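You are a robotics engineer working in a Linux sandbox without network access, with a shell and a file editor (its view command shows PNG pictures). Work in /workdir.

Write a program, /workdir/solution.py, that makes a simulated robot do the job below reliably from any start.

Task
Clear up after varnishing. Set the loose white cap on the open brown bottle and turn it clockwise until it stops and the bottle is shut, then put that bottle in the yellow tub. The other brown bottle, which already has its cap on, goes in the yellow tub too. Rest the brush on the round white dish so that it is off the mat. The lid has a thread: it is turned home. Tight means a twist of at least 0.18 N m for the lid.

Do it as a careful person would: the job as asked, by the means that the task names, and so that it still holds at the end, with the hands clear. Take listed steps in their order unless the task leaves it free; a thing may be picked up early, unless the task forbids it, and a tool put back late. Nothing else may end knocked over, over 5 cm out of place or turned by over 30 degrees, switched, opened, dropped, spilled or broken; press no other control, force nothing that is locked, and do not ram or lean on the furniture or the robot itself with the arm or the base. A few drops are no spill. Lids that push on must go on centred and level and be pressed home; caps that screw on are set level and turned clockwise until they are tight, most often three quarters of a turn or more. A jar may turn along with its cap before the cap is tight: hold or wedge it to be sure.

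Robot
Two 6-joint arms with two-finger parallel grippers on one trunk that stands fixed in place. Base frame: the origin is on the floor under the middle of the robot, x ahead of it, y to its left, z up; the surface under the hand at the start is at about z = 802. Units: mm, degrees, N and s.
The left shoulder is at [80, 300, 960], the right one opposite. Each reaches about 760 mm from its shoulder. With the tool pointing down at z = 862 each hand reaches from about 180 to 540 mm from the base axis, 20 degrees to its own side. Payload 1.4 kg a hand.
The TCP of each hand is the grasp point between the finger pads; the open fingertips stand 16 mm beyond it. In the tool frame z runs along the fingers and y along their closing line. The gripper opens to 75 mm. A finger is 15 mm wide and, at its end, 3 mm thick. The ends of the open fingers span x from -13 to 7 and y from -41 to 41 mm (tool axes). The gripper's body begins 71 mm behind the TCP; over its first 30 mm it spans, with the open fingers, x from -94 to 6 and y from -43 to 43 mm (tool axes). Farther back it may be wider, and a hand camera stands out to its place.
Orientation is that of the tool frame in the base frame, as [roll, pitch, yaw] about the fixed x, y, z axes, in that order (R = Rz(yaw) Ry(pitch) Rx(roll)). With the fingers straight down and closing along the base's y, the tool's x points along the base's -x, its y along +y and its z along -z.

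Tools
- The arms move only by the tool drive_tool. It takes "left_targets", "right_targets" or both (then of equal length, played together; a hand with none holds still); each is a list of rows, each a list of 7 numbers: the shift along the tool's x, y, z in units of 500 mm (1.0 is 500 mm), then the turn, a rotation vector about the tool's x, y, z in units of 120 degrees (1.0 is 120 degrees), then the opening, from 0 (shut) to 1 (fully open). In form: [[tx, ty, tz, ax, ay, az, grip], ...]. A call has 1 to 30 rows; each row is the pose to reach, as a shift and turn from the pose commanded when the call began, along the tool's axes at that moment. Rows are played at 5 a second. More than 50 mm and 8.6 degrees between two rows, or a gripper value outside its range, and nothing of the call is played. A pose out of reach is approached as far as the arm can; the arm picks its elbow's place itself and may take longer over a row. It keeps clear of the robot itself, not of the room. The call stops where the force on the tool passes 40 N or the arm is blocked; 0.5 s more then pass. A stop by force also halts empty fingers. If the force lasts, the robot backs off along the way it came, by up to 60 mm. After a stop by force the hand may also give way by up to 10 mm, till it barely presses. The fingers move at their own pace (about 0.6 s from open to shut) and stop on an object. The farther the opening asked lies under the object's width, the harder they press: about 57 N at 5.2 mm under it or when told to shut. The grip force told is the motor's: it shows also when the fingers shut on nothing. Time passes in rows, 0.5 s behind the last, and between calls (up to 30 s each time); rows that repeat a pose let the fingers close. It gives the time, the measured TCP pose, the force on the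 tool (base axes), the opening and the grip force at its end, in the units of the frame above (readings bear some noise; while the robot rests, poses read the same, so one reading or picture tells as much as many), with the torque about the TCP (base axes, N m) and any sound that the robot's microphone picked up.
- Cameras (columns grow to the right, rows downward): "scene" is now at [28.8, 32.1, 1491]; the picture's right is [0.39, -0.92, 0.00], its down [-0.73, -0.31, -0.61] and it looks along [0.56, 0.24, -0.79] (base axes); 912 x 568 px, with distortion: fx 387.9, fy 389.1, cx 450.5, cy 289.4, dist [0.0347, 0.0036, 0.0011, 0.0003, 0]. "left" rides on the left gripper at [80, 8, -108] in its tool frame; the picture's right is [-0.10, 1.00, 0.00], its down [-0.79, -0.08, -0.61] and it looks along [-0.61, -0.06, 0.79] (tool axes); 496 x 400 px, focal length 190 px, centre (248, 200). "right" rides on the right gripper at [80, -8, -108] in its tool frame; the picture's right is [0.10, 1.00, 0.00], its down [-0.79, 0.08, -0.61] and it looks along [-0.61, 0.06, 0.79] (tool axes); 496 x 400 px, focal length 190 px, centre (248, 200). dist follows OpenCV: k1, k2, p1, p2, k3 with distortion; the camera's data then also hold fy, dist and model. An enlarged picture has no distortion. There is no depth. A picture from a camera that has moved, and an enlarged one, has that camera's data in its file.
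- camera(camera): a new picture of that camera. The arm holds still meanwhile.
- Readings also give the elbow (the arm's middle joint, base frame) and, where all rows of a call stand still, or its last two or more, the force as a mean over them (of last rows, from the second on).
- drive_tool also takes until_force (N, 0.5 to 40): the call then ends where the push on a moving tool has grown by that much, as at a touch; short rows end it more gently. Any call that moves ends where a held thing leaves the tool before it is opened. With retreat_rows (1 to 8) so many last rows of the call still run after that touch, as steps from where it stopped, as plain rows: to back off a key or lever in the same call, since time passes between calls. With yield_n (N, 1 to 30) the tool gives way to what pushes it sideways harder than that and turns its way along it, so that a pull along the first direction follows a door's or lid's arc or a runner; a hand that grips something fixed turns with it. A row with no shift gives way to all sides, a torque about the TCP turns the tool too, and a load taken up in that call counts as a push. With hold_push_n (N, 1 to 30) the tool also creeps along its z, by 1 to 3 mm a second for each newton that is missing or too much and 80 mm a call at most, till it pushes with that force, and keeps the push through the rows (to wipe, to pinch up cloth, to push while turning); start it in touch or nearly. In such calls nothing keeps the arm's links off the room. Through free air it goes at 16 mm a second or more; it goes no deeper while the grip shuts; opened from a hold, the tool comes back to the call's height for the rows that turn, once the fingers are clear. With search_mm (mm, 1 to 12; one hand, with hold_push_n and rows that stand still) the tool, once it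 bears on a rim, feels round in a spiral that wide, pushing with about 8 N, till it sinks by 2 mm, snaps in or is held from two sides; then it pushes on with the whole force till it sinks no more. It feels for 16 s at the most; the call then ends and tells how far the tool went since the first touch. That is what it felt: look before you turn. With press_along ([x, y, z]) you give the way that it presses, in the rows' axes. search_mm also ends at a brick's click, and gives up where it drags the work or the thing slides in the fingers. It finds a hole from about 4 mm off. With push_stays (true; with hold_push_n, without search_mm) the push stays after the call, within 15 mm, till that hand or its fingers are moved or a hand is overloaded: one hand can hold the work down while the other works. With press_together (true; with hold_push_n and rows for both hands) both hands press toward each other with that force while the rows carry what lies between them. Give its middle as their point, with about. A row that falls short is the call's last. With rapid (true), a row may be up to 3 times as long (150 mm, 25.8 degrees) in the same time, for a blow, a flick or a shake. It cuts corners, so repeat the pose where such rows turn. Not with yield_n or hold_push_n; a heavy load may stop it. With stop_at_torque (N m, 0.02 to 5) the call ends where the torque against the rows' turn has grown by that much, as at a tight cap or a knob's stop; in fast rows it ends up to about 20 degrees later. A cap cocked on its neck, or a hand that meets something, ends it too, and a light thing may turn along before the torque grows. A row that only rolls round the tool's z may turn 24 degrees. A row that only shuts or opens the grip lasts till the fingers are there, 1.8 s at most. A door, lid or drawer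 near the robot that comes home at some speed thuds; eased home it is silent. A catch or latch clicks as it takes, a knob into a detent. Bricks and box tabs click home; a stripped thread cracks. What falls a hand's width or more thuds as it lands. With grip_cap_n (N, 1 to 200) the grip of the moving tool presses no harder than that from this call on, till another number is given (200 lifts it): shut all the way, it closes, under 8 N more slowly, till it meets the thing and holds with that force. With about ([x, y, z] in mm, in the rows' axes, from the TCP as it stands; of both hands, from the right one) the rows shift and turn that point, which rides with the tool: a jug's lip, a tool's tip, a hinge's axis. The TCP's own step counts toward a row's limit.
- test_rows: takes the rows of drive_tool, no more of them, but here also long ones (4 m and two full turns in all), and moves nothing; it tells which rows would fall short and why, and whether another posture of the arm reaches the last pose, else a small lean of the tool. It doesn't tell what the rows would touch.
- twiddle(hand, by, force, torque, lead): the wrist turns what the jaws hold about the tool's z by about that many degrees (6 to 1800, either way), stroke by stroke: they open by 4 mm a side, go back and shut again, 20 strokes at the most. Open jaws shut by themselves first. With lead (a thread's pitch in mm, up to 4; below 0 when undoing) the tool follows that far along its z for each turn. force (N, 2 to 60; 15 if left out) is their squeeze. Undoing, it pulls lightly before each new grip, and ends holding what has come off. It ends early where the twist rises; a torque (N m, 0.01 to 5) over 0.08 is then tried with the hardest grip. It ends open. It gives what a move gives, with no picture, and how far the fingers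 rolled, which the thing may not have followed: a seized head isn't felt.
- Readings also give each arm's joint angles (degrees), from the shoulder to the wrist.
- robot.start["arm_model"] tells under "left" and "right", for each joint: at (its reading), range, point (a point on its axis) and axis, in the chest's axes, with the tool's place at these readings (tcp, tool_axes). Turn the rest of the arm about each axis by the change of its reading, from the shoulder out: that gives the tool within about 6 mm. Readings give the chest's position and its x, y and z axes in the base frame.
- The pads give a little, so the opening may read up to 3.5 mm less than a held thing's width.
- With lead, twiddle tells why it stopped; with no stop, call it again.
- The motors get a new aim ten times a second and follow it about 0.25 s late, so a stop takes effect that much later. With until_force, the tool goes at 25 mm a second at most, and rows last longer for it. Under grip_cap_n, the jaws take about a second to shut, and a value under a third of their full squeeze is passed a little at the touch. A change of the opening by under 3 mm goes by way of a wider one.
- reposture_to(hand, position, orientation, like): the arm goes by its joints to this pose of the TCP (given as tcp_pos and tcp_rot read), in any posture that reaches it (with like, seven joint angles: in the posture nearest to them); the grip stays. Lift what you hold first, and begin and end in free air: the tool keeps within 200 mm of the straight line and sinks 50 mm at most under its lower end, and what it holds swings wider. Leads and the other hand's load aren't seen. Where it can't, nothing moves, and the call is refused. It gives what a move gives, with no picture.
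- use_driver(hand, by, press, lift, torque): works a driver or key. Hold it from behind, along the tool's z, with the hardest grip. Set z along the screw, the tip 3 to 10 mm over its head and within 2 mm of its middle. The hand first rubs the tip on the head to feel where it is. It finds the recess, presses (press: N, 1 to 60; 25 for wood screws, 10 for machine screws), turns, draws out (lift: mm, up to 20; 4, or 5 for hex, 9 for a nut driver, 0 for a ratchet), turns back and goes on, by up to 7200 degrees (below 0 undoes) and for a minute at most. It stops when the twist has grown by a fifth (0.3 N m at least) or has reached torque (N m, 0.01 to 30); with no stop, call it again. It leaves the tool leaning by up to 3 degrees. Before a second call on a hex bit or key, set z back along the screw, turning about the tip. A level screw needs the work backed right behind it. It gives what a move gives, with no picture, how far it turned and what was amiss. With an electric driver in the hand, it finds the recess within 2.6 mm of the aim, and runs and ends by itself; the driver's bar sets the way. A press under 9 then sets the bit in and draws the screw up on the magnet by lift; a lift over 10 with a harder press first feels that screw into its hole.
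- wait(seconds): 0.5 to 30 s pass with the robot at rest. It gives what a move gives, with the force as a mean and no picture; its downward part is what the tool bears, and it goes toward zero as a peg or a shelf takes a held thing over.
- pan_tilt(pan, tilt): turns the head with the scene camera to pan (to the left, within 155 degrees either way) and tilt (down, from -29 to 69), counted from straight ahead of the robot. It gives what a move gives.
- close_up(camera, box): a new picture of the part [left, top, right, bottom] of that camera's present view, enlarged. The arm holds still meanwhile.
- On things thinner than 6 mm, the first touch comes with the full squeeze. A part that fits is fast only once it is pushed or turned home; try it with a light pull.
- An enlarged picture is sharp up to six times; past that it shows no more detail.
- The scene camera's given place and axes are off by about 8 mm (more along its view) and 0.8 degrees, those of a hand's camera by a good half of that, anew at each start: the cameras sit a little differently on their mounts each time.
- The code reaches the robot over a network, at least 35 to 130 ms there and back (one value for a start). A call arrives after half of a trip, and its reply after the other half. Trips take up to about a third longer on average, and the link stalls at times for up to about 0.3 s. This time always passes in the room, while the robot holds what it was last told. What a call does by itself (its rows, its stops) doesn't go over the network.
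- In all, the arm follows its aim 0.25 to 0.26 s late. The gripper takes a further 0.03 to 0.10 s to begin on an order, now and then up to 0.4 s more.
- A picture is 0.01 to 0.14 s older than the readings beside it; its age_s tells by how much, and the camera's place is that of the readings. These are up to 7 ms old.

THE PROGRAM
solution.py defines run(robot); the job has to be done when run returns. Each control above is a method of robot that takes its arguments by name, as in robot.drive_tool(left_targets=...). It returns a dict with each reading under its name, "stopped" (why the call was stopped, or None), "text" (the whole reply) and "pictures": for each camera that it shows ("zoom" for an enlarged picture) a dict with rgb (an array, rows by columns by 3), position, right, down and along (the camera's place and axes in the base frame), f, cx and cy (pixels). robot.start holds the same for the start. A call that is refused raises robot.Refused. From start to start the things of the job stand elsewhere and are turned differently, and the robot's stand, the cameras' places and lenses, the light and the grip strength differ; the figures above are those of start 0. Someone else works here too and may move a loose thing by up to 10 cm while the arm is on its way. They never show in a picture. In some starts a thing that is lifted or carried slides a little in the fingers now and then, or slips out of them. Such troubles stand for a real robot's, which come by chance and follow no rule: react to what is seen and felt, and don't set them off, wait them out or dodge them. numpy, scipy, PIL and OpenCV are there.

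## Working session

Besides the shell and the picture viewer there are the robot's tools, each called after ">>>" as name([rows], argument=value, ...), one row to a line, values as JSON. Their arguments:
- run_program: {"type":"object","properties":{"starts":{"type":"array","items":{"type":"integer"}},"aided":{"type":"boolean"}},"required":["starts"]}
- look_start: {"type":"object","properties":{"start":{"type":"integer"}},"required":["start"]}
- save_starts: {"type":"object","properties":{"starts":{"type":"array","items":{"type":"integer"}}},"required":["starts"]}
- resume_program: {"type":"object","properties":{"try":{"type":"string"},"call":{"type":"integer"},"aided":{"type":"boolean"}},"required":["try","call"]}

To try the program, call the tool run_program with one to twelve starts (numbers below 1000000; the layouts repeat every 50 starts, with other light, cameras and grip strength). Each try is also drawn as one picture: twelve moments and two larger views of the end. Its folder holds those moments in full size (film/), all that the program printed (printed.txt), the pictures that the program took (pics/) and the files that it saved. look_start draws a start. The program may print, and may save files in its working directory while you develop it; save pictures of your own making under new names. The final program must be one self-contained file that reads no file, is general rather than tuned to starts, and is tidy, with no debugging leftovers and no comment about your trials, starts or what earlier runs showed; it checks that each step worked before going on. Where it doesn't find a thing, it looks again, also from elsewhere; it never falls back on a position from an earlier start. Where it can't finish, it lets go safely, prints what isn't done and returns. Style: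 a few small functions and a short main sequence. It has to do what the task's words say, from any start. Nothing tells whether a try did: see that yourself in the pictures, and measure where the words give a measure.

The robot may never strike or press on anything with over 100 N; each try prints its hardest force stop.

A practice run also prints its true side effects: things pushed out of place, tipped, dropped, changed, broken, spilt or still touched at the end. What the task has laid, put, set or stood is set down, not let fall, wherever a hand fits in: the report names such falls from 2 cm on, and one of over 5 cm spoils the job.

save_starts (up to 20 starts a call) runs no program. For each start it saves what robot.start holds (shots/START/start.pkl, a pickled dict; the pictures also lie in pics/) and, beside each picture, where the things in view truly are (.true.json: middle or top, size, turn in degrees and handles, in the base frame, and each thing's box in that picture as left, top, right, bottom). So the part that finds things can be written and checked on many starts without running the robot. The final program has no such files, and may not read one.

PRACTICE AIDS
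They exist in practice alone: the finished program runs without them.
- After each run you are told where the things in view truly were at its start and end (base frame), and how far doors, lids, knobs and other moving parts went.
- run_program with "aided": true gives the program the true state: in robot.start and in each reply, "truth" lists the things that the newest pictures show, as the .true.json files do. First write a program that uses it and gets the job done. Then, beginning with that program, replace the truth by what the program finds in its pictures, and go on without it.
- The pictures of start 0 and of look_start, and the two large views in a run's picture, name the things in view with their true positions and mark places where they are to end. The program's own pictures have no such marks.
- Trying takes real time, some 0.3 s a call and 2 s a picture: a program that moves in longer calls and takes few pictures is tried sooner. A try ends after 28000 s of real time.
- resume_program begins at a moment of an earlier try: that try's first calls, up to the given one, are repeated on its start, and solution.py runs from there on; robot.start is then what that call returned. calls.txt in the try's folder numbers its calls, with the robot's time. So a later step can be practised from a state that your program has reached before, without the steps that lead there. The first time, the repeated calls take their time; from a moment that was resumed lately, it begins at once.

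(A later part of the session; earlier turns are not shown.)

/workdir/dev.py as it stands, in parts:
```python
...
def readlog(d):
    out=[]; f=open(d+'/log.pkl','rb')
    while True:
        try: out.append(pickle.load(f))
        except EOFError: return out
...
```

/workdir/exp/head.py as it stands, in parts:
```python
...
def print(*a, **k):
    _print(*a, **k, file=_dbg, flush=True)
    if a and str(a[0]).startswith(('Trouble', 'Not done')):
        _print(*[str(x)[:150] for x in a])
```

```bash
cd /workdir && cat > t64.py <<'E'
import dev,sys,collections,re
c=collections.Counter()
for d in sys.argv[1:]:
    for n,name,kw,r,tag in dev.readlog(d):
        for l in r.get('text','').split('\n'):
            if not l.startswith(('left_','right_','chest','head','clock')):
                c[re.sub(r'-?[\d.]+','#',l)[:150]]+=1
for k,v in c.most_common(): print(v,k)
E
python3 t64.py runs/036_* runs/030_* runs/024_*; python3 scan.py runs/036_* runs/030_* runs/024_* | cut -c1-200
```

```text
3769 right joints allow a turn about the tool's z of: [#, #]
2273 # times; it has an f, cx and cy of its own
2104 left joints allow a turn about the tool's z of: [#, #]
1526 taken
3 stopped in row # (left hand): the held thing left the tool; the commanded pose is now the measured one
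1 right hand out of reach, approached as far as the arm can: row # (row #: the arm can't take that pose from this posture; short by # mm and # degrees)
runs/036_start12
  59->60 t112.8 cap SLID in right [-1.8  8.  15.6] -> [-1.5 -6.1 14.3] tilt 0->1 moved 119 
  68->69 t120.1 cap SLID in right [-2.2 -4.3 15.1] -> [-0.5 -5.1 19.3] tilt 1->21 moved 8 
  69->70 t122.0 cap SLID in right [-0.5 -5.1 19.3] -> [ 0.4 -7.4 17.4] tilt 21->20 moved 9 
  72->73 t131.2 cap SLID in right [-0.  -7.  17.7] -> [-1.5 -6.4 14.3] tilt 21->1 moved 3 
  76->77 t143.3 open SLID in right [14.2 -5.  47.8] -> [14.9  3.3 47.8] tilt 1->1 moved 4 
  76->77 t143.3 cap SLID in right [-5.2 -4.  13.9] -> [-4.5  2.9 15.1] tilt 1->2 moved 3 
  79->80 t153.2 open SLID in right [21.9 11.  44.9] -> [24.8 11.6 45.1] tilt 2->1 moved 29 
  83->84 t158.9 open SLID in right [23.8 11.7 44.3] -> [16.6  4.1 48.8] tilt 1->1 moved 149 
  83->84 t158.9 cap SLID in right [ 4.5 11.7 11.5] -> [-2.7  4.  16. ] tilt 1->1 moved 149 
  130->131 t240.8 drive_tool cap moved 6 [380.0, -213.0, 960.0]->[386.0, -211.0, 960.0] yaw 67.0->69.0 tilt 0; right hand was 15 off, now right 20 off at [ 373. -221.  970.] 
  156->157 t287.1 open SLID in right [29.7 -3.3 33. ] -> [30.  -0.1 33.3] tilt 1->1 moved 12 
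  187->188 t332.7 shut SLID in left [29.3  8.9 27.3] -> [25.   6.3 26.9] tilt 1->1 moved 210 
  222->223 t384.3 drive_tool brush moved 283 [382.0, 96.0, 903.0]->[639.0, 214.0, 905.0] yaw -84.0->-15.0 tilt 2; left hand was 64 off, now left 72 off at [569. 228. 915.] 
runs/036_start23
  58->59 t114.2 cap SLID in right [ 8.4 -2.9  8.7] -> [ 8.6  1.4 10.1] tilt 1->1 moved 231 
  129->130 t241.2 drive_tool cap moved 6 [364.0, -221.0, 961.0]->[370.0, -220.0, 961.0] yaw 80.0->82.0 tilt 1; right hand was 9 off, now right 8 off at [ 370. -223.  968.] 
  144->145 t278.7 open SLID in right [33.6  0.5 22.8] -> [34.2 -3.9 23.2] tilt 1->1 moved 270 
  144->145 t278.7 cap SLID in right [ 5.7 -0.2  0. ] -> [ 6.8 -3.8 -0.2] tilt 1->1 moved 269 
  178->179 t323.1 shut SLID in right [32.9 -1.  18.9] -> [38.3  0.4 23.1] tilt 3->0 moved 87 
  226->227 t383.3 drive_tool brush moved 8 [356.0, 142.0, 808.0]->[355.0, 150.0, 808.0] yaw 94.0->94.0 tilt 0; left hand was 21 off, now left 106 off at [355. 160. 913.] stopped in row 10 (left hand):
  252->253 t427.2 brush SLID in left [-5.4  0.8 20.4] -> [-7.2 -9.9 19.2] tilt 1->1 moved 276 
runs/036_start26
  68->69 t121.7 cap SLID in right [-8.1  7.6 19.4] -> [-7.2  0.7 19.4] tilt 1->1 moved 120 
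  77->78 t129.3 cap SLID in right [-8.5  3.3 19.4] -> [-3.8  3.8 23. ] tilt 1->21 moved 12 
  80->81 t139.6 cap SLID in right [-4.3  1.2 22.3] -> [-8.   1.5 18.4] tilt 21->2 moved 5 
  91->92 t170.4 open SLID in right [29.4 17.2 41.8] -> [13.8  0.3 53.4] tilt 1->0 moved 154 
  91->92 t170.4 cap SLID in right [ 9.2 17.   9.6] -> [-6.   0.1 20.9] tilt 1->0 moved 154 
  162->163 t293.9 open SLID in right [24.8 -7.8 39.4] -> [20.   4.2 39.1] tilt 1->2 moved 272 
  162->163 t293.9 cap SLID in right [-2.  -8.4 15.4] -> [-7.2  3.2 15.5] tilt 1->2 moved 272 
  196->197 t338.8 shut SLID in right [30.1 12.5 31.3] -> [22.4  1.  37.1] tilt 1->0 moved 260 
  205->206 t344.1 shut SLID in right [22.3  1.  36.4] -> [23.  -2.3 35.1] tilt 1->1 moved 45 
  206->207 t345.9 shut SLID in right [23.  -2.3 35.1] -> [21.8  0.4 35.6] tilt 1->1 moved 10 
  238->239 t391.9 drive_tool brush moved 98 [490.0, -10.0, 900.0]->[557.0, 61.0, 902.0] yaw 93.0->30.0 tilt 1; right hand was 70 off, now right 80 off at [486.  25. 914.] 
runs/036_start27
  67->68 t114.7 cap SLID in right [ 9.5 -2.4  8.6] -> [10.4  2.2  9. ] tilt 0->1 moved 203 
  232->233 t366.5 brush SLID in left [ 50.4  -2.4 -31.4] -> [ 50.   -5.3 -32.4] tilt 1->1 moved 249 
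  252->253 t379.2 brush SLID in left [ 51.3  -4.6 -32.2] -> [ 50.9  -7.6 -32.7] tilt 1->1 moved 11 
runs/036_start30
  90->91 t166.6 open SLID in right [23.6 -0.6 43.8] -> [21.   3.2 44.5] tilt 0->0 moved 38 
  90->91 t166.6 cap SLID in right [10.8 -0.7  8. ] -> [8.3 3.2 8.7] tilt 0->0 moved 38 
  158->159 t289.7 open SLID in right [27.8  5.1 31. ] -> [28.  2. 31.] tilt 1->2 moved 12 
  215->216 t373.0 drive_tool brush moved 62 [437.0, 165.0, 808.0]->[411.0, 109.0, 808.0] yaw 47.0->46.0 tilt 0; left hand was 106 off, now left 81 off at [453. 172. 838.] 
  239->240 t397.5 brush SLID in left [21.6  4.2 -4.1] -> [20.1 -2.4 -6. ] tilt 0->0 moved 215 
runs/036_start34
  58->59 t107.4 cap SLID in right [ 0.1  7.3 10. ] -> [ 3.4 -2.3 11.4] tilt 1->1 moved 221 
  74->75 t136.7 open SLID in right [10.1 -3.4 48.5] -> [ 8.8  0.3 48.5] tilt 1->2 moved 6 
  74->75 t136.7 cap SLID in right [ 2.8 -2.2 10.2] -> [ 2.3  1.4 11. ] tilt 1->2 moved 5 
  81->82 t149.9 open SLID in right [11.9  4.6 48.6] -> [ 7.8  6.1 47.8] tilt 1->0 moved 126 
  81->82 t149.9 cap SLID in right [ 5.1  5.5 11.2] -> [ 1.1  6.2 10.4] tilt 1->0 moved 126 
  148->149 t268.1 open SLID in right [28.  -0.7 31.5] -> [28.5  7.7 30.5] tilt 1->1 moved 281 
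  148->149 t268.1 cap SLID in right [-0.1  0.   8.9] -> [0.8 8.7 7.5] tilt 1->1 moved 281 
  179->180 t312.4 shut SLID in left [33.4  2.6 24.3] -> [33.5  3.3 20. ] tilt 1->1 moved 234 
  207->208 t349.6 drive_tool brush moved 96 [430.0, 148.0, 808.0]->[418.0, 53.0, 808.0] yaw 0.0->-10.0 tilt 0; left hand was 107 off, now left 101 off at [448. 144. 841.] 
runs/036_start57
  59->60 t111.5 cap SLID in right [-6.5 11.5 17.6] -> [ -1.4 -11.7  14.2] tilt 0->1 moved 207 
  68->69 t118.9 cap SLID in right [ -2.6 -10.8  15.5] -> [ -0.5 -11.5  19.5] tilt 1->20 moved 8 
  71->72 t129.0 open SLID in right [ 33.4 -12.3  45.6] -> [ 17.9 -12.3  51.8] tilt 2->3 moved 4 
  75->76 t140.8 open SLID in right [ 15.8 -12.2  48.1] -> [10.6 -2.3 50.1] tilt 1->1 moved 3 
  82->83 t155.7 open SLID in right [19.6 12.2 47.1] -> [10.6  3.8 52. ] tilt 1->1 moved 181 
  82->83 t155.7 cap SLID in right [-0.4 12.1 13.6] -> [-7.9  4.  18.8] tilt 1->1 moved 181 
  144->145 t273.3 open SLID in right [26.2 -8.8 36.3] -> [27.2  4.5 35.4] tilt 1->1 moved 339 
  144->145 t273.3 cap SLID in right [-4.2 -8.8 16.9] -> [-3.7  4.1 16.8] tilt 1->1 moved 339 
  179->180 t319.6 shut SLID in left [34.2 13.  21. ] -> [29.2 11.8 25.5] tilt 1->1 moved 242 
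  183->184 t321.9 shut SLID in left [29.2 11.8 25.5] -> [29.7 15.9 24.8] tilt 1->2 moved 30 
  187->188 t324.6 shut SLID in left [29.7 15.9 24.8] -> [29.6 12.5 25.6] tilt 2->1 moved 47 
  188->189 t326.1 shut SLID in left [29.6 12.5 25.6] -> [29.8 15.9 25. ] tilt 1->1 moved 12 
  219->220 t375.8 brush SLID in left [21.5  5.1 -5.2] -> [16.6 11.5 -2.6] tilt 1->0 moved 160 
  220->221 t379.8 brush SLID in left [16.6 11.5 -2.6] -> [ 9.8 10.6  4.8] tilt 0->1 moved 173 
  223->224 t382.3 brush SLID in left [ 9.8 10.6  4.8] -> [10.   7.2  4. ] tilt 1->1 moved 53 
runs/036_start62
  61->62 t113.3 cap SLID in right [-2.3  6.6 16.1] -> [-1.2 -7.2 15.1] tilt 1->1 moved 117 
  67->68 t116.6 cap SLID in right [ 1.3 -6.4 16.7] -> [-2.3 -5.1 15.1] tilt 1->1 moved 3 
  70->71 t120.5 cap SLID in right [-2.3 -5.1 15.1] -> [ 0.  -5.1 19.4] tilt 1->20 moved 9 
  76->77 t132.9 cap SLID in right [ 0.7 -7.4 18.2] -> [-1.4 -7.1 14.8] tilt 20->1 moved 4 
  81->82 t150.1 open SLID in right [15.   2.  48.1] -> [19.5 10.5 44.6] tilt 1->2 moved 3 
  81->82 t150.1 cap SLID in right [-4.6  2.5 15.6] -> [ 0.4 10.4 11.7] tilt 1->2 moved 3 
  83->84 t154.4 open SLID in right [22.  10.9 45.6] -> [24.7 11.9 46. ] tilt 2->1 moved 30 
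  87->88 t160.1 open SLID in right [24.2 12.2 45. ] -> [17.1  3.5 49. ] tilt 1->0 moved 150 
  87->88 t160.1 cap SLID in right [ 4.4 11.9 11.4] -> [-2.3  4.4 16.4] tilt 1->0 moved 149 
  183->184 t324.4 shut SLID in left [30.4 10.9 24.2] -> [26.9  7.5 24.6] tilt 2->2 moved 213 
  218->219 t374.9 drive_tool brush moved 284 [380.0, 96.0, 903.0]->[637.0, 216.0, 904.0] yaw -83.0->-14.0 tilt 2; left hand was 65 off, now left 73 off at [566. 229. 914.] 
runs/036_start76
  60->61 t120.2 cap SLID in right [-8.3  6.3 18.8] -> [-8.2 -1.2 18.2] tilt 1->1 moved 118 
  69->70 t127.8 cap SLID in right [-9.1  0.6 17.5] -> [-4.4  1.9 23.4] tilt 0->21 moved 11 
  70->71 t129.8 cap SLID in right [-4.4  1.9 23.4] -> [-5.4 -0.7 21.8] tilt 21->21 moved 8 
  73->74 t138.8 cap SLID in right [-5.  -0.5 21.9] -> [-8.8 -1.4 17.7] tilt 21->1 moved 4 
  78->79 t156.7 open SLID in right [13.1 12.5 47.2] -> [24.4 16.9 40.3] tilt 1->1 moved 4 
  84->85 t169.1 open SLID in right [27.8 17.2 42.2] -> [12.3 -1.7 52.5] tilt 1->1 moved 149 
  84->85 t169.1 cap SLID in right [ 8.  17.3  8.6] -> [-7.8 -0.9 19.1] tilt 1->1 moved 149 
  150->151 t291.9 open SLID in right [23.7 -9.2 38.2] -> [19.8 -0.4 38.6] tilt 1->1 moved 268 
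  150->151 t291.9 cap SLID in right [-4.2 -9.8 15.3] -> [-8.2 -0.6 15.9] tilt 1->1 moved 268 
  181->182 t336.2 shut SLID in right [26.2 12.  34.2] -> [19.8 -1.3 37.4] tilt 1->1 moved 260 
  193->194 t344.9 shut SLID in right [19.  -2.1 37. ] -> [21.3 -4.3 36.9] tilt 1->1 moved 5 
  217->218 t385.2 drive_tool brush moved 100 [490.0, -10.0, 898.0]->[556.0, 65.0, 902.0] yaw 95.0->32.0 tilt 1; right hand was 71 off, now right 82 off at [484.  27. 914.] 
runs/036_start80
  91->92 t159.2 open SLID in right [23.5  1.1 44.3] -> [23.  -2.7 43.1] tilt 1->1 moved 3 
  97->98 t169.8 open SLID in right [25.9 -1.4 43.5] -> [23.1  3.6 44. ] tilt 1->1 moved 35 
  97->98 t169.8 cap SLID in right [12.5 -0.8  8. ] -> [10.2  4.4  8.2] tilt 1->1 moved 36 
  191->192 t329.4 shut SLID in left [34.8 -6.  20.7] -> [31.7 -6.1 20.3] tilt 1->0 moved 169 
  226->227 t380.1 brush SLID in left [20.8  3.7 -3.3] -> [18.9 -2.9 -5.5] tilt 1->1 moved 169 
runs/036_start84
  68->69 t117.3 cap SLID in right [-1.6  8.8 10.2] -> [ 0.9 -2.4 10.9] tilt 0->1 moved 223 
  84->85 t147.1 open SLID in right [ 8.  -2.  49.1] -> [ 7.   1.6 48.5] tilt 0->1 moved 3 
  84->85 t147.1 cap SLID in right [ 0.9 -2.  10.7] -> [ 0.7  1.9 11. ] tilt 0->1 moved 3 
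  91->92 t160.6 open SLID in right [11.   5.5 48.5] -> [ 7.2  7.7 47.7] tilt 1->0 moved 125 
  91->92 t160.6 cap SLID in right [ 3.6  5.4 10.2] -> [0.5 7.7 9.3] tilt 1->0 moved 125 
  150->151 t274.1 open SLID in right [26.9 -1.1 31.8] -> [27.1  8.9 31.1] tilt 1->1 moved 280 
  150->151 t274.1 cap SLID in right [-1.1 -0.5  9.1] -> [-0.2  8.8  7.6] tilt 1->1 moved 279 
  158->159 t280.4 open SLID in right [27.8  7.8 31. ] -> [26.9 10.7 30.2] tilt 1->1 moved 12 
  158->159 t280.4 cap SLID in right [0.3 8.7 7.8] -> [-1.1 11.3  7.5] tilt 1->1 moved 12 
  189->190 t324.4 shut SLID in left [33.2  4.2 23.2] -> [32.5  5.8 19.2] tilt 0->1 moved 234 
  198->199 t330.6 shut SLID in left [31.8  6.2 18.6] -> [32.7  9.3 19.3] tilt 1->1 moved 14 
  229->230 t371.1 drive_tool brush moved 68 [430.0, 148.0, 808.0]->[496.0, 132.0, 808.0] yaw 0.0->2.0 tilt 0; left hand was 109 off, now left 58 off at [449. 142. 840.] 
runs/036_start86
  69->70 t116.6 cap SLID in right [ 4.3  1.  12.3] -> [ 5.3 -3.7 11. ] tilt 0->1 moved 175 
  78->79 t124.2 cap SLID in right [ 4.1 -3.3 10.2] -> [ 3.6 -0.8 12.9] tilt 0->20 moved 8 
  82->83 t134.8 open SLID in right [42.4 -4.4 29.2] -> [29.5 -2.7 41.5] tilt 3->6 moved 7 
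  93->94 t163.4 open SLID in right [32.4  4.5 38.3] -> [29.   0.5 40. ] tilt 1->1 moved 77 
  93->94 t163.4 cap SLID in right [ 5.7  4.1 11.2] -> [ 2.3  1.3 13. ] tilt 1->1 moved 77 
  176->177 t296.5 cap SLID in right [ 2.6 -0.3  8.8] -> [2.4 2.4 7.7] tilt 2->2 moved 43 
  177->178 t298.4 open SLID in right [27.1  3.6 34. ] -> [27.5  0.4 33.2] tilt 2->2 moved 12 
  177->178 t298.4 cap SLID in right [2.4 2.4 7.7] -> [ 2.2 -0.7  7.5] tilt 2->2 moved 12 
  201->202 t334.4 shut SLID in right [25.1 -2.6 30.6] -> [24.4  3.8 31.6] tilt 1->1 moved 221 
  250->251 t390.7 brush SLID in left [-6.3 -5.5 19.3] -> [-5.8 -2.7 20.2] tilt 1->1 moved 4 
runs/030_start29
  58->59 t112.3 cap SLID in right [ 7.7  6.4 11. ] -> [ 6.5  1.1 11.5] tilt 0->1 moved 133 
  64->65 t115.8 cap SLID in right [ 7.7  1.8 11.4] -> [ 5.7  3.9 12.6] tilt 0->0 moved 6 
  80->81 t156.9 open SLID in right [38.9  4.7 33.6] -> [34.1  5.7 37.5] tilt 1->0 moved 228 
  80->81 t156.9 cap SLID in right [12.3  4.7  6.4] -> [8.1 5.8 9.8] tilt 1->0 moved 228 
  217->218 t386.5 brush SLID in left [22.6 -3.1 -8.4] -> [19.2  8.9 -5.9] tilt 1->0 moved 143 
runs/030_start30
  59->60 t114.2 cap SLID in right [9.9 4.3 8.5] -> [6.5 4.3 9.3] tilt 1->1 moved 157 
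  73->74 t133.6 drive_tool open moved 171 [408.0, -218.0, 840.0]->[487.0, -369.0, 821.0] yaw 68.0->-58.0 tilt 90; right hand was 53 off, now right 182 off at [ 415. -216.  889.] 
  76->77 t143.1 cap SLID in right [6.  5.5 9.2] -> [10.1  3.1  7.9] tilt 4->5 moved 6 
  77->78 t148.3 cap SLID in right [10.1  3.1  7.9] -> [10.6 -1.1  7.7] tilt 5->4 moved 6 
  83->84 t159.1 cap SLID in right [11.3 -0.3  7.9] -> [9.  5.5 8.7] tilt 3->1 moved 22 
  104->105 t209.5 drive_tool cap moved 68 [529.0, -266.0, 875.0]->[528.0, -266.0, 807.0] yaw -75.0->-75.0 tilt 0; right hand was 13 off, now right 76 off at [ 534. -271.  882.] 
  606->607 t987.0 brush SLID in left [21.2  4.4 -3.9] -> [20.3 -1.4 -5.9] tilt 1->0 moved 169 
runs/030_start31
  62->63 t116.0 cap SLID in right [-1.7  0.3 17.4] -> [  2.  -12.4  13.6] tilt 1->1 moved 149 
  65->66 t117.7 cap SLID in right [  2.  -12.4  13.6] -> [  2.4 -14.6  11.6] tilt 1->1 moved 3 
  71->72 t123.5 cap SLID in right [  2.1 -14.3  12.3] -> [  2.8 -13.1  14.9] tilt 1->20 moved 5 
  74->75 t133.9 cap SLID in right [  4.4 -14.6  14.3] -> [  2.1 -14.6  11.5] tilt 21->1 moved 4 
  77->78 t144.2 open SLID in right [ 26.3 -14.   39.6] -> [21.  -4.9 44.5] tilt 1->1 moved 4 
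  80->81 t154.1 cap SLID in right [-1.3  7.8 17. ] -> [ 1.1  8.1 15.5] tilt 2->2 moved 31 
  84->85 t161.1 open SLID in right [28.8  8.2 41.8] -> [24.7 -5.4 43.7] tilt 1->1 moved 118 
  84->85 t161.1 cap SLID in right [ 1.1  8.  14.3] -> [-2.  -5.  15.2] tilt 1->1 moved 119 
  158->159 t291.8 open SLID in right [28.1 -5.  34. ] -> [ 30.8 -11.1  30.4] tilt 2->2 moved 354 
  158->159 t291.8 cap SLID in right [-2.8 -6.2 15.5] -> [ -0.1 -13.   12. ] tilt 2->2 moved 354 
  196->197 t340.6 shut SLID in right [ 32.2 -13.2  29.5] -> [ 30.8 -12.3  26.1] tilt 1->1 moved 162 
  230->231 t390.0 drive_tool brush moved 213 [458.0, 193.0, 905.0]->[664.0, 246.0, 904.0] yaw 59.0->1.0 tilt 1; left hand was 65 off, now left 76 off at [589. 254. 916.] 
runs/030_start33
  59->60 t111.8 cap SLID in right [-9.   9.6 17.6] -> [  2.1 -11.7  13.2] tilt 0->0 moved 234 
  82->83 t154.0 open SLID in right [11.1  7.5 51.2] -> [ 4.5  5.9 53. ] tilt 0->0 moved 147 
  82->83 t154.0 cap SLID in right [-2.   7.4 15.5] -> [-8.4  5.8 17.2] tilt 0->0 moved 147 
  145->146 t271.9 open SLID in right [29.9  4.7 36.6] -> [31.5  9.7 32.6] tilt 1->1 moved 386 
  145->146 t271.9 cap SLID in right [-2.7  4.7 21.3] -> [-1.4  9.4 18. ] tilt 1->1 moved 387 
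  153->154 t278.5 open SLID in right [30.7 12.6 32.9] -> [30.6  9.  32.9] tilt 2->2 moved 14 
< truncated lines 166-248 >
  91->92 t157.5 open SLID in right [24.7 -4.5 40.3] -> [25.3  0.3 40.2] tilt 2->2 moved 4 
  97->98 t167.4 open SLID in right [25.4  0.1 41.4] -> [27.3 -3.3 40.8] tilt 7->2 moved 81 
  97->98 t167.4 cap SLID in right [ 1.4  0.2 11.6] -> [ 3.4 -3.1 11.2] tilt 7->2 moved 77 
  98->99 t170.9 open SLID in right [27.3 -3.3 40.8] -> [29.2 -4.  38.7] tilt 2->2 moved 75 
  98->99 t170.9 cap SLID in right [ 3.4 -3.1 11.2] -> [ 5.1 -3.2  8. ] tilt 2->2 moved 76 
  108->109 t192.6 open SLID in left [-14.4  -0.6  12.6] -> [-16.    4.3  11.4] tilt 2->1 moved 3 
  114->115 t200.9 drive_tool cap moved 4 [361.0, -167.0, 967.0]->[361.0, -166.0, 963.0] yaw -20.0->-20.0 tilt 1; right hand was 26 off, now right 14 off at [ 362. -161.  977.] 
  168->169 t295.3 open SLID in right [35.5 -2.5 19.6] -> [33.1 -7.7 20.3] tilt 1->1 moved 369 
  168->169 t295.3 cap SLID in right [ 2.5 -2.9  5.1] -> [ 0.7 -8.7  4.6] tilt 1->1 moved 367 
  176->177 t299.9 open SLID in right [33.8 -8.6 19.8] -> [ 33.  -11.5  20.9] tilt 1->1 moved 49 
  176->177 t299.9 cap SLID in right [ 0.9 -8.9  5.2] -> [  0.6 -12.4   5.2] tilt 1->1 moved 49 
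  205->206 t344.6 shut SLID in left [30.9 -5.2 27.3] -> [26.3 -8.6 29.4] tilt 2->2 moved 251 
  209->210 t346.6 shut SLID in left [26.3 -8.6 29.4] -> [27.8 -4.8 30.2] tilt 2->2 moved 42 
  212->213 t349.0 shut SLID in left [27.8 -4.8 30.2] -> [25.  -6.6 30.1] tilt 2->2 moved 33 
  250->251 t398.3 brush SLID in left [ 43.7  -4.6 -27.3] -> [ 42.6 -15.7 -28.6] tilt 1->0 moved 264 
runs/024_start15
  74->75 t124.2 open SLID in right [42.7  6.2 30.3] -> [43.3  5.  24.6] tilt 0->5 moved 4 
  76->77 t131.3 open SLID in right [42.6  5.6 27.1] -> [35.   3.6 32.8] tilt 3->1 moved 4 
  86->87 t156.1 open SLID in right [39.1  0.5 30.1] -> [35.5  3.4 31.6] tilt 0->0 moved 117 
  86->87 t156.1 cap SLID in right [11.7  0.7  3.8] -> [8.7 3.2 4.6] tilt 0->0 moved 118 
  157->158 t278.3 open SLID in right [35.9  3.  10.7] -> [37.6  5.2 11.1] tilt 0->1 moved 32 
  157->158 t278.3 drive_tool tub moved 24 [753.0, -11.0, 829.0]->[731.0, -21.0, 829.0] yaw -69.0->-79.0 tilt 0; right hand was 81 off, now right 79 off at [717. -70. 889.] 
  157->158 t278.3 cap SLID in right [ 1.8  3.  -0.8] -> [ 3.6  5.2 -0.7] tilt 0->1 moved 32 
  158->159 t280.9 open SLID in right [37.6  5.2 11.1] -> [35.8  2.1 10.8] tilt 1->0 moved 10 
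  158->159 t280.9 cap SLID in right [ 3.6  5.2 -0.7] -> [ 1.7  2.1 -0.8] tilt 1->0 moved 10 
  164->165 t286.9 open SLID in right [36.6  2.6 10.8] -> [37.4  6.5 12. ] tilt 1->1 moved 6 
  164->165 t286.9 cap SLID in right [ 2.5  2.6 -0.8] -> [3.4 6.4 0.2] tilt 1->1 moved 6 
  174->175 t293.6 open SLID in right [35.9  6.2 11.4] -> [36.2  3.  11. ] tilt 1->1 moved 12 
  174->175 t293.6 cap SLID in right [ 1.8  6.2 -0.4] -> [ 2.2  3.  -0.8] tilt 1->1 moved 12 
  204->205 t333.7 shut SLID in left [36.  -0.8 13.6] -> [37.5 -2.8 15.6] tilt 1->2 moved 88 
  205->206 t336.5 shut SLID in left [37.5 -2.8 15.6] -> [33.7 -5.2 18.6] tilt 2->1 moved 194 
  257->258 t397.7 brush SLID in left [23.1 -1.5 -0.5] -> [20.4 -3.7  0.2] tilt 1->0 moved 155 
runs/024_start16
  61->62 t108.4 cap SLID in right [12.4 -6.5  4.4] -> [10.8 -4.1  4.8] tilt 0->1 moved 104 
  72->73 t119.7 cap SLID in right [ 8.5 -3.3  5. ] -> [ 9.  -5.7  2.9] tilt 20->20 moved 6 
  73->74 t125.7 open SLID in right [46.1 -4.9 20.4] -> [37.7 -4.5 32.9] tilt 3->0 moved 4 
  83->84 t151.0 open SLID in right [34.8 -2.6 36.1] -> [32.8 -4.  31.2] tilt 0->1 moved 226 
  83->84 t151.0 cap SLID in right [ 7.9 -3.   9.2] -> [ 6.  -3.2  4.2] tilt 0->1 moved 226 
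  94->95 t172.7 open SLID in left [-19.5  -8.5  13.8] -> [-20.6  -3.3  12.6] tilt 0->1 moved 3 
  142->143 t262.2 open SLID in right [36.  -5.1 20.9] -> [39.5 -8.8 23.6] tilt 1->1 moved 341 
  142->143 t262.2 cap SLID in right [ 5.3 -4.1  2.2] -> [ 8.9 -8.   4.7] tilt 1->1 moved 341 
  174->175 t309.3 shut SLID in left [ 28.7 -11.3  26. ] -> [ 18.  -11.3  31.7] tilt 2->2 moved 205 
  180->181 t313.5 shut SLID in left [ 18.3 -10.6  31.8] -> [18.9 -8.  30.8] tilt 2->2 moved 49 
  208->209 t357.5 drive_tool brush moved 169 [411.0, 465.0, 903.0]->[545.0, 362.0, 904.0] yaw 50.0->26.0 tilt 1; left hand was 67 off, now left 71 off at [477. 344. 915.] 
runs/024_start18
  63->64 t111.3 cap SLID in right [-4.1 -2.  17. ] -> [  8.  -14.9  10.7] tilt 1->1 moved 157 
  74->75 t122.5 cap SLID in right [  6.4 -13.2  12.5] -> [  8.3 -14.9  11.3] tilt 20->20 moved 6 
  79->80 t143.0 open SLID in right [ 16.8 -10.   48.9] -> [13.8  2.7 49.8] tilt 1->1 moved 5 
  79->80 t143.0 cap SLID in right [-2.3 -8.8 16.1] -> [-5.1  2.7 16.9] tilt 1->2 moved 4 
  81->82 t147.5 open SLID in right [16.3  3.5 51.1] -> [18.8  5.4 50.3] tilt 2->1 moved 30 
  81->82 t147.5 cap SLID in right [-2.8  3.4 18.2] -> [-1.   6.  17.8] tilt 2->1 moved 30 
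  85->86 t153.0 open SLID in right [19.2  6.3 49.9] -> [15.3  2.8 49.9] tilt 1->0 moved 242 
  85->86 t153.0 cap SLID in right [-1.1  6.1 16.5] -> [-4.5  2.4 17.5] tilt 1->0 moved 242 
  92->93 t169.2 open SLID in right [15.2  3.1 50.6] -> [14.6  0.8 48.7] tilt 0->3 moved 15 
  92->93 t169.2 cap SLID in right [-4.2  2.9 16.8] -> [-4.6  0.2 15.9] tilt 0->3 moved 16 
  148->149 t269.3 open SLID in right [23.6  2.5 37.5] -> [25.1 -6.5 36.2] tilt 1->1 moved 308 
  148->149 t269.3 cap SLID in right [-4.2  2.2 14.7] -> [-2.2 -6.4 12.7] tilt 1->1 moved 307 
  156->157 t273.9 cap SLID in right [-1.8 -5.6 14.2] -> [-2.8 -6.8 11.7] tilt 2->1 moved 38 
  185->186 t317.7 shut SLID in left [29.8 14.  28.4] -> [18.4  7.6 33.5] tilt 0->0 moved 197 
  223->224 t364.6 brush SLID in left [12.9  1.8  8.2] -> [13.3 -3.8  5.7] tilt 1->1 moved 132 
runs/024_start19
  58->59 t109.0 cap SLID in right [7.2 6.3 9. ] -> [ 5.2  3.1 11.1] tilt 1->1 moved 149 
  70->71 t126.3 open SLID in right [38.4  2.1 32.8] -> [29.1  2.7 40.5] tilt 1->1 moved 4 
  80->81 t150.4 open SLID in right [35.   4.1 37.3] -> [31.  5. 40.] tilt 0->1 moved 162 
  80->81 t150.4 cap SLID in right [11.   4.   6.5] -> [6.9 4.8 9.3] tilt 0->1 moved 162 
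  144->145 t268.6 open SLID in right [40.5  5.  13.5] -> [37.8  5.8 14.5] tilt 2->2 moved 416 
  144->145 t268.6 cap SLID in right [6.1 4.7 3. ] -> [3.2 4.2 4.5] tilt 2->2 moved 417 
  178->179 t318.1 shut SLID in left [34.8 -0.9  8.9] -> [33.3 -3.5  8.1] tilt 3->2 moved 247 
  235->236 t381.8 brush SLID in left [ 3.6 -0.9 10. ] -> [4.2 2.8 9.9] tilt 0->1 moved 3 
  244->245 t394.0 brush SLID in left [ 3.7  3.3 11.1] -> [ 4.9  0.6 11. ] tilt 1->1 moved 13 
runs/024_start21
  63->64 t116.2 cap SLID in right [-8.  11.  13.2] -> [-11.3  -0.2  13.8] tilt 0->0 moved 86 
  72->73 t123.9 cap SLID in right [-11.2  -0.6  13. ] -> [-9.6 -0.5 19.9] tilt 0->19 moved 9 
  79->80 t137.5 cap SLID in right [-8.  -2.  18.3] -> [-10.6  -1.3  12.8] tilt 20->1 moved 5 
  82->83 t146.9 open SLID in right [-4.4 -1.9 50. ] -> [ 0.1 13.1 49.7] tilt 1->1 moved 7 
  82->83 t146.9 cap SLID in right [-11.4  -1.   11.7] -> [-7.3 13.3 11.4] tilt 1->1 moved 6 
  89->90 t163.0 open SLID in right [12.8 17.8 47.6] -> [-0.4  7.  51.2] tilt 2->1 moved 46 
  89->90 t163.0 cap SLID in right [ 6.1 17.1 10.2] -> [-6.8  7.1 12.8] tilt 2->1 moved 47 
  150->151 t282.5 open SLID in right [24.8  7.9 38.3] -> [24.3 11.3 35.9] tilt 1->1 moved 278 
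  150->151 t282.5 cap SLID in right [-2.9  7.7 15.3] -> [-3.5 11.  13.1] tilt 1->1 moved 278 
  158->159 t289.0 cap SLID in right [-3.  13.7 12.7] -> [-2.6 10.4 12.6] tilt 1->1 moved 12 
  185->186 t333.7 shut SLID in left [37.9  6.4 12.8] -> [31.  12.3 18. ] tilt 4->4 moved 245 
  240->241 t400.4 brush SLID in left [ 54.3  -2.3 -35.8] -> [ 53.6   5.4 -36.5] tilt 1->1 moved 107 
  241->242 t404.0 brush SLID in left [ 53.6   5.4 -36.5] -> [ 47.6  10.7 -31.4] tilt 1->1 moved 142 
runs/024_start22
  59->60 t116.0 cap SLID in right [-1.9 10.9 12.3] -> [ 1.8 -3.1 12.1] tilt 1->1 moved 209 
  71->72 t134.7 open SLID in right [27.  -3.2 44.2] -> [15.3 -3.2 47.3] tilt 1->1 moved 4 
  74->75 t144.7 open SLID in right [14.9 -3.7 46.3] -> [13.2  1.4 47.2] tilt 1->1 moved 4 
  74->75 t144.7 cap SLID in right [ 1.  -3.2  9.9] -> [ 0.7  1.7 11.3] tilt 1->1 moved 3 
  81->82 t159.4 open SLID in right [18.3  6.1 46.6] -> [11.9  4.2 48.2] tilt 2->1 moved 144 
  81->82 t159.4 cap SLID in right [ 4.9  6.2 10. ] -> [-1.3  4.  12.5] tilt 2->1 moved 144 
  142->143 t277.5 open SLID in right [27.6  3.  32.5] -> [27.4  9.5 31.7] tilt 1->1 moved 301 
  142->143 t277.5 cap SLID in right [-0.5  2.6 10. ] -> [-0.7  9.4  9. ] tilt 1->1 moved 301 
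  145->146 t279.7 open SLID in right [27.4  9.5 31.7] -> [28.7 12.6 31.8] tilt 1->2 moved 37 
  145->146 t279.7 cap SLID in right [-0.7  9.4  9. ] -> [ 0.2 13.2  9.5] tilt 1->2 moved 37 
  148->149 t282.4 open SLID in right [29.4 12.6 32.4] -> [26.9 12.6 31. ] tilt 2->1 moved 39 
  148->149 t282.4 cap SLID in right [ 1.8 12.4  9.3] -> [-1.1 12.4  8.3] tilt 2->1 moved 39 
  180->181 t329.9 shut SLID in right [33.3  4.8 24.3] -> [31.3 15.1 22.8] tilt 1->1 moved 267 
  195->196 t343.3 shut SLID in right [31.1 14.1 22.7] -> [30.6 11.3 24.9] tilt 1->1 moved 13 
  214->215 t375.3 drive_tool brush moved 77 [374.0, 165.0, 808.0]->[339.0, 96.0, 808.0] yaw -121.0->-120.0 tilt 0; left hand was 120 off, now left 142 off at [408. 215. 841.] 
  242->243 t412.6 brush SLID in left [23.8 -3.5  3.7] -> [23.6 -0.8  2.7] tilt 1->1 moved 117 
  243->244 t416.4 brush SLID in left [23.6 -0.8  2.7] -> [23.   3.5  2.4] tilt 1->1 moved 140 
  251->252 t421.3 brush SLID in left [22.3  3.4  1.8] -> [22.5  6.9  2.7] tilt 2->2 moved 5 
runs/024_start23
  58->59 t114.0 cap SLID in right [ 8.3 -2.1  9. ] -> [7.8 1.3 9.2] tilt 1->1 moved 231 
  69->70 t126.5 open SLID in right [27.1  2.1 45.1] -> [31.4  0.2 41.4] tilt 0->7 moved 5 
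  70->71 t132.3 open SLID in right [31.4  0.2 41.4] -> [24.5  2.1 47.7] tilt 7->13 moved 5 
  72->73 t138.2 open SLID in right [26.   4.8 45.6] -> [28.2 -0.6 58.9] tilt 16->0 moved 12 
  78->79 t147.3 open SLID in right [29.2  1.1 45.1] -> [32.3  0.3 40.2] tilt 0->6 moved 4 
  79->80 t153.2 open SLID in right [32.3  0.3 40.2] -> [26.4  1.2 47.3] tilt 6->11 moved 4 
  81->82 t158.6 open SLID in right [26.8  4.8 45.8] -> [10.7 -7.8 66.7] tilt 12->0 moved 12 
  87->88 t167.5 open SLID in right [30.9  1.3 41.8] -> [34.8 -0.2 37.5] tilt 0->5 moved 3 
  89->90 t175.8 open SLID in right [26.2  1.3 44. ] -> [20.3  1.3 46.7] tilt 6->0 moved 3 
  248->249 t425.8 drive_tool brush moved 7 [354.0, 141.0, 808.0]->[351.0, 147.0, 808.0] yaw 95.0->95.0 tilt 0; left hand was 19 off, now left 105 off at [354. 156. 913.] stopped in row 10 (left hand):
  281->282 t470.6 brush SLID in left [-5.9  5.4 19.5] -> [-6.7 -0.1 20. ] tilt 0->0 moved 5 
  283->284 t478.8 brush SLID in left [-5.6  0.6 21.2] -> [-7.8 -9.2 20.2] tilt 0->0 moved 284 
runs/024_start25
  60->61 t108.3 cap SLID in right [-4.9  3.2 16. ] -> [-3.8  5.9 15.8] tilt 0->1 moved 96 
  61->62 t113.3 cap SLID in right [-3.8  5.9 15.8] -> [  2.3 -10.6  13.2] tilt 1->0 moved 206 
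  74->75 t130.9 open SLID in right [ 33.9 -13.1  39.8] -> [ 21.3 -11.7  45.8] tilt 1->1 moved 5 
  84->85 t155.0 open SLID in right [20.   9.4 47.7] -> [15.   1.8 48.2] tilt 1->0 moved 96 
  84->85 t155.0 cap SLID in right [-0.1  8.9 14.3] -> [-4.6  1.6 15.7] tilt 1->0 moved 96 
  155->156 t275.3 open SLID in right [30.5  1.2 28.7] -> [30.4  4.5 29.3] tilt 1->1 moved 49 
  155->156 t275.3 cap SLID in right [-2.4  1.  14.2] -> [-2.4  4.3 14.5] tilt 1->1 moved 49 
  224->225 t365.1 brush SLID in left [21.9 10.8 -1. ] -> [10.7  8.3  7.6] tilt 1->0 moved 99 
  225->226 t368.8 brush SLID in left [10.7  8.3  7.6] -> [ 6.8 -4.8 10. ] tilt 0->0 moved 93 
runs/024_start27
  60->61 t109.1 cap SLID in right [ 9.9 -2.5  8.4] -> [10.2  2.6  9.3] tilt 0->1 moved 203 
  72->73 t121.1 open SLID in right [29.4  2.8 44.1] -> [33.7  1.1 40.7] tilt 1->7 moved 4 
  73->74 t126.9 open SLID in right [33.7  1.1 40.7] -> [27.2  3.1 47.6] tilt 7->11 moved 4 
  75->76 t132.2 open SLID in right [28.5  5.5 45.8] -> [30.5  1.9 59.7] tilt 13->0 moved 9 
  75->76 t132.2 cap SLID in right [7.6 3.2 9.1] -> [10.3  2.3  9.6] tilt 3->0 moved 16 
  81->82 t140.7 open SLID in right [31.4  1.4 44. ] -> [33.7  0.8 40.5] tilt 0->6 moved 5 
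  84->85 t151.8 open SLID in right [29.9  6.2 44.2] -> [31.1  1.6 60.1] tilt 15->0 moved 11 
  89->90 t159.5 open SLID in right [31.7  1.7 42.1] -> [34.9  1.  39.4] tilt 1->6 moved 5 
  246->247 t400.9 brush SLID in left [ 49.9  -3.7 -33.3] -> [ 51.   -6.4 -33.1] tilt 1->1 moved 51 
runs/024_start28
  61->62 t109.5 cap SLID in right [ 4.6 -4.  11.5] -> [ 8.1 -5.6 10.3] tilt 1->0 moved 130 
  88->89 t154.9 open SLID in right [18.1  0.7 47.2] -> [17.5 -3.  46.7] tilt 1->1 moved 43 
  88->89 t154.9 cap SLID in right [ 3.4  0.6 11. ] -> [ 4.6 -3.1 11. ] tilt 1->1 moved 44 
  155->156 t271.7 open SLID in right [31.8 -3.2 27.2] -> [31.8 -7.6 28.4] tilt 1->1 moved 304 
  155->156 t271.7 cap SLID in right [ 4.2 -2.2  4.1] -> [ 4.1 -6.6  5.3] tilt 1->1 moved 304 
  164->165 t277.9 open SLID in right [32.2 -3.8 28.2] -> [31.4 -6.9 28.5] tilt 1->1 moved 11 
  164->165 t277.9 cap SLID in right [ 4.8 -3.7  4.9] -> [ 4.  -6.9  5.1] tilt 1->1 moved 11 
  189->190 t313.8 shut SLID in right [33.9 -6.5 21.4] -> [30.2 -4.4 25. ] tilt 1->1 moved 255 
  238->239 t373.7 brush SLID in left [-0.1 -7.8 16.6] -> [-8.6 -9.2 22. ] tilt 0->1 moved 172 
  249->250 t378.9 brush SLID in left [-9.  -9.3 22.2] -> [-8.4 -6.2 22.2] tilt 1->1 moved 4 
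runs/024_start39
  75->76 t128.8 open SLID in right [41.2  7.9 29.5] -> [30.2  7.4 39. ] tilt 1->1 moved 4 
  85->86 t156.1 open SLID in right [41.4  5.9 29.3] -> [35.4  6.3 37.9] tilt 0->0 moved 230 
  85->86 t156.1 cap SLID in right [13.4  6.8  2.1] -> [8.6 6.6 9.5] tilt 0->0 moved 232 
  145->146 t252.8 drive_tool cap moved 5 [369.0, -213.0, 952.0]->[365.0, -215.0, 949.0] yaw 77.0->77.0 tilt 2; right hand was 26 off, now right 23 off at [ 366. -218.  972.] 
  148->149 t255.0 drive_tool cap moved 5 [365.0, -215.0, 949.0]->[370.0, -213.0, 948.0] yaw 77.0->78.0 tilt 2; right hand was 23 off, now right 12 off at [ 370. -218.  959.] 
  168->169 t288.4 open SLID in right [41.   7.5 16.5] -> [36.  15.1 19.3] tilt 3->3 moved 409 
  168->169 t288.4 cap SLID in right [6.3 6.2 6.7] -> [ 1.6 13.8  8.9] tilt 3->3 moved 408 
  172->173 t290.7 open SLID in right [36.  15.1 19.3] -> [37.2 12.  18.3] tilt 3->3 moved 39 
  176->177 t293.1 open SLID in right [37.2 12.  18.3] -> [36.4 14.7 18.8] tilt 3->3 moved 40 
  176->177 t293.1 cap SLID in right [ 2.5 11.4  8.6] -> [ 1.6 14.   9. ] tilt 3->3 moved 40 
  177->178 t296.1 drive_tool tub moved 20 [799.0, -123.0, 829.0]->[779.0, -121.0, 829.0] yaw -24.0->-26.0 tilt 0; right hand was 80 off, now right 81 off at [ 732. -142.  891.] 
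  232->233 t367.8 shut SLID in right [36.2  7.8  7.4] -> [31.9 14.2 14.7] tilt 1->3 moved 251 
  236->237 t369.6 shut SLID in right [29.7 13.9 14.8] -> [33.6 13.4 15.8] tilt 3->2 moved 22 
  279->280 t427.0 brush SLID in left [ 5.5 -2.  12.8] -> [ 7.3  4.5 10.4] tilt 1->0 moved 273 
```

View /workdir/runs/036_start34/film.png

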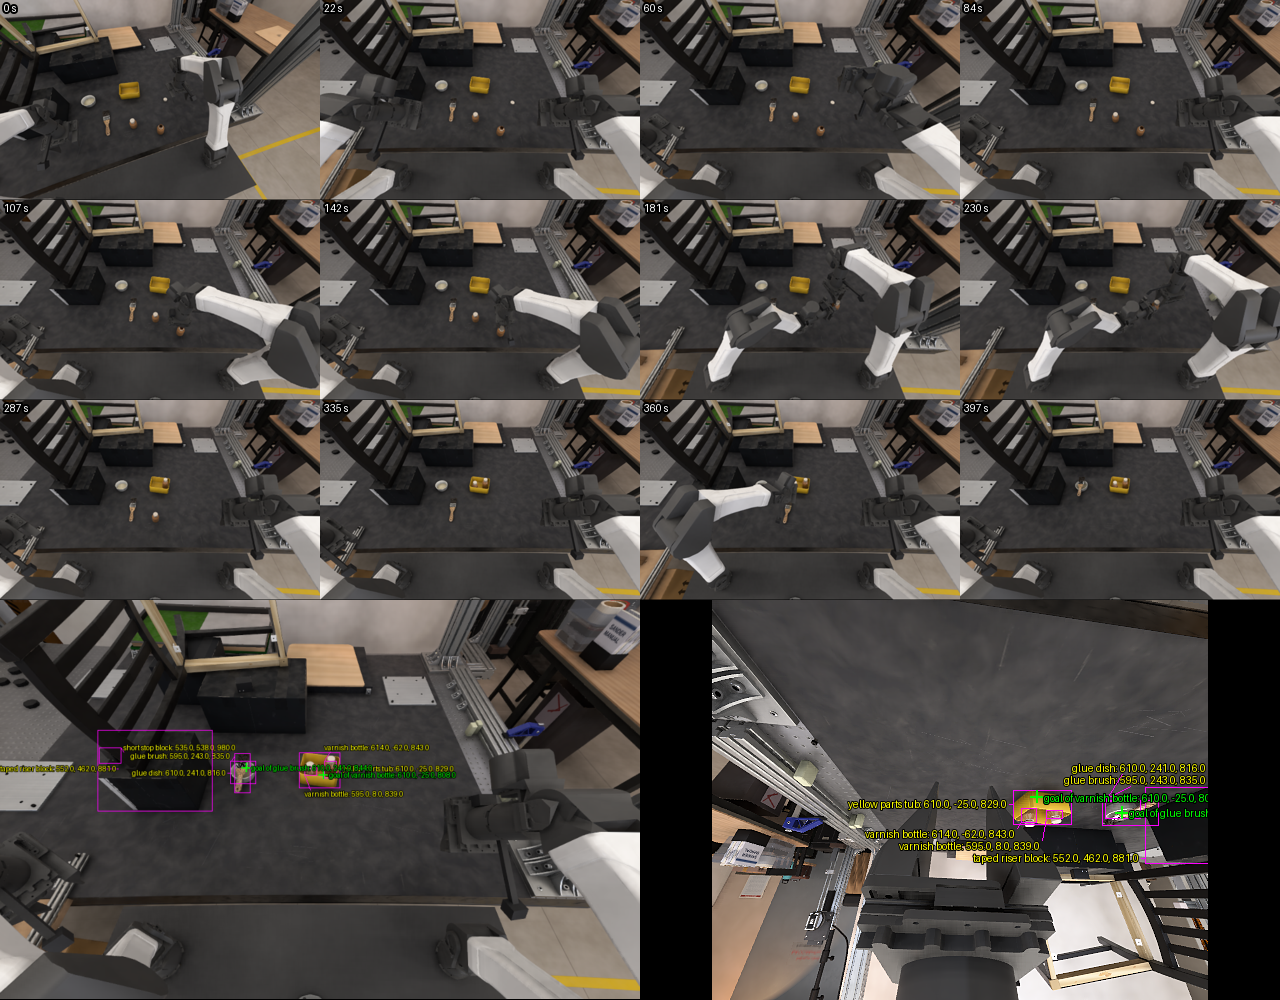

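```bash
cd /workdir && python3 scan.py runs/036_* runs/030_* runs/024_* runs/021_* runs/020_* runs/01[789]_* 2>/dev/null | awk '/^runs/{r=$1} /drive_tool|camera|close_up/{print r, $0}' | grep -v "cap moved [0-9] \|hand was [67][0-9] off, now .* [78][0-9] off at \[.* 91[0-9]" | cut -c6-150 | head -60
```

```text
036_start23   226->227 t383.3 drive_tool brush moved 8 [356.0, 142.0, 808.0]->[355.0, 150.0, 808.0] yaw 94.0->94.0 tilt 0; left hand was 21 off, 
036_start30   215->216 t373.0 drive_tool brush moved 62 [437.0, 165.0, 808.0]->[411.0, 109.0, 808.0] yaw 47.0->46.0 tilt 0; left hand was 106 off
036_start34   207->208 t349.6 drive_tool brush moved 96 [430.0, 148.0, 808.0]->[418.0, 53.0, 808.0] yaw 0.0->-10.0 tilt 0; left hand was 107 off,
036_start84   229->230 t371.1 drive_tool brush moved 68 [430.0, 148.0, 808.0]->[496.0, 132.0, 808.0] yaw 0.0->2.0 tilt 0; left hand was 109 off, 
030_start30   73->74 t133.6 drive_tool open moved 171 [408.0, -218.0, 840.0]->[487.0, -369.0, 821.0] yaw 68.0->-58.0 tilt 90; right hand was 53 o
030_start30   104->105 t209.5 drive_tool cap moved 68 [529.0, -266.0, 875.0]->[528.0, -266.0, 807.0] yaw -75.0->-75.0 tilt 0; right hand was 13 o
030_start33   214->215 t370.4 drive_tool brush moved 37 [367.0, 221.0, 808.0]->[373.0, 184.0, 808.0] yaw -82.0->-78.0 tilt 0; left hand was 29 of
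030_start35   50->51 t95.2 drive_tool open moved 80 [420.0, -146.0, 839.0]->[482.0, -95.0, 839.0] yaw 143.0->172.0 tilt 0; right hand was 294 off
030_start77   210->211 t343.2 drive_tool brush moved 96 [349.0, 285.0, 808.0]->[354.0, 189.0, 808.0] yaw 111.0->107.0 tilt 0; left hand was 117 o
024_start15   157->158 t278.3 drive_tool tub moved 24 [753.0, -11.0, 829.0]->[731.0, -21.0, 829.0] yaw -69.0->-79.0 tilt 0; right hand was 81 off
024_start22   214->215 t375.3 drive_tool brush moved 77 [374.0, 165.0, 808.0]->[339.0, 96.0, 808.0] yaw -121.0->-120.0 tilt 0; left hand was 120 
024_start23   248->249 t425.8 drive_tool brush moved 7 [354.0, 141.0, 808.0]->[351.0, 147.0, 808.0] yaw 95.0->95.0 tilt 0; left hand was 19 off, 
024_start39   177->178 t296.1 drive_tool tub moved 20 [799.0, -123.0, 829.0]->[779.0, -121.0, 829.0] yaw -24.0->-26.0 tilt 0; right hand was 80 o
021_start10   212->213 t361.8 drive_tool brush moved 50 [384.0, 201.0, 808.0]->[399.0, 249.0, 808.0] yaw -1.0->10.0 tilt 0; left hand was 119 off
021_start14   186->187 t294.7 drive_tool cap moved 10 [362.0, -168.0, 960.0]->[372.0, -165.0, 960.0] yaw 132.0->134.0 tilt 2; right hand was 26 o
021_start14   199->200 t305.3 drive_tool cap moved 11 [373.0, -165.0, 960.0]->[366.0, -156.0, 959.0] yaw 134.0->131.0 tilt 10; right hand was 25 
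021_start14   359->360 t586.4 drive_tool brush moved 67 [389.0, 169.0, 808.0]->[393.0, 102.0, 808.0] yaw 171.0->-173.0 tilt 0; left hand was 120 
021_start15   125->126 t177.3 drive_tool open moved 49 [444.0, -136.0, 842.0]->[405.0, -158.0, 821.0] yaw 40.0->120.0 tilt 90; right hand was 64 
021_start15   125->126 t177.3 drive_tool cap moved 329 [448.0, -123.0, 885.0]->[163.0, -15.0, 761.0] yaw -18.0->124.0 tilt 74; right hand was 25 
021_start15   501->502 t750.7 drive_tool tub moved 44 [752.0, -9.0, 829.0]->[713.0, 11.0, 829.0] yaw -69.0->-66.0 tilt 0; left hand was 84 off, n
021_start17   227->228 t370.6 drive_tool brush moved 100 [451.0, 195.0, 901.0]->[489.0, 196.0, 808.0] yaw -91.0->-76.0 tilt 0; left hand was 21 o
021_start24   209->210 t344.8 drive_tool brush moved 79 [349.0, 68.0, 808.0]->[341.0, -11.0, 808.0] yaw -121.0->-117.0 tilt 0; right hand was 106
021_start39   173->174 t287.3 drive_tool tub moved 34 [799.0, -123.0, 829.0]->[765.0, -125.0, 829.0] yaw -24.0->-25.0 tilt 0; right hand was 79 o
020_start1   204->205 t363.2 drive_tool tub moved 22 [789.0, 136.0, 829.0]->[768.0, 143.0, 829.0] yaw -114.0->-123.0 tilt 0; left hand was 76 off
020_start2   154->155 t282.1 drive_tool tub moved 7 [728.0, 36.0, 829.0]->[721.0, 35.0, 829.0] yaw 86.0->83.0 tilt 0; right hand was 83 off, now 
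020_start2   220->221 t373.9 drive_tool brush moved 94 [437.0, 229.0, 808.0]->[481.0, 312.0, 808.0] yaw -69.0->-58.0 tilt 0; left hand was 107 of
020_start32   232->233 t361.1 drive_tool brush moved 4 [497.0, 276.0, 808.0]->[493.0, 278.0, 808.0] yaw 176.0->176.0 tilt 0; left hand was 16 off
020_start39   168->169 t281.0 drive_tool tub moved 34 [799.0, -123.0, 829.0]->[765.0, -123.0, 829.0] yaw -24.0->-25.0 tilt 0; right hand was 78 o
020_start39   370->371 t563.0 drive_tool shut moved 6 [528.0, -175.0, 836.0]->[529.0, -181.0, 836.0] yaw -99.0->-98.0 tilt 1; right hand was 39 o
020_start7   57->58 t106.3 drive_tool cap moved 166 [567.0, -210.0, 905.0]->[500.0, -94.0, 807.0] yaw -90.0->-53.0 tilt 0; right hand was 23 off,
017_start0   350->351 t538.0 drive_tool brush moved 87 [384.0, 379.0, 808.0]->[460.0, 337.0, 808.0] yaw 50.0->41.0 tilt 0; left hand was 123 off,
```

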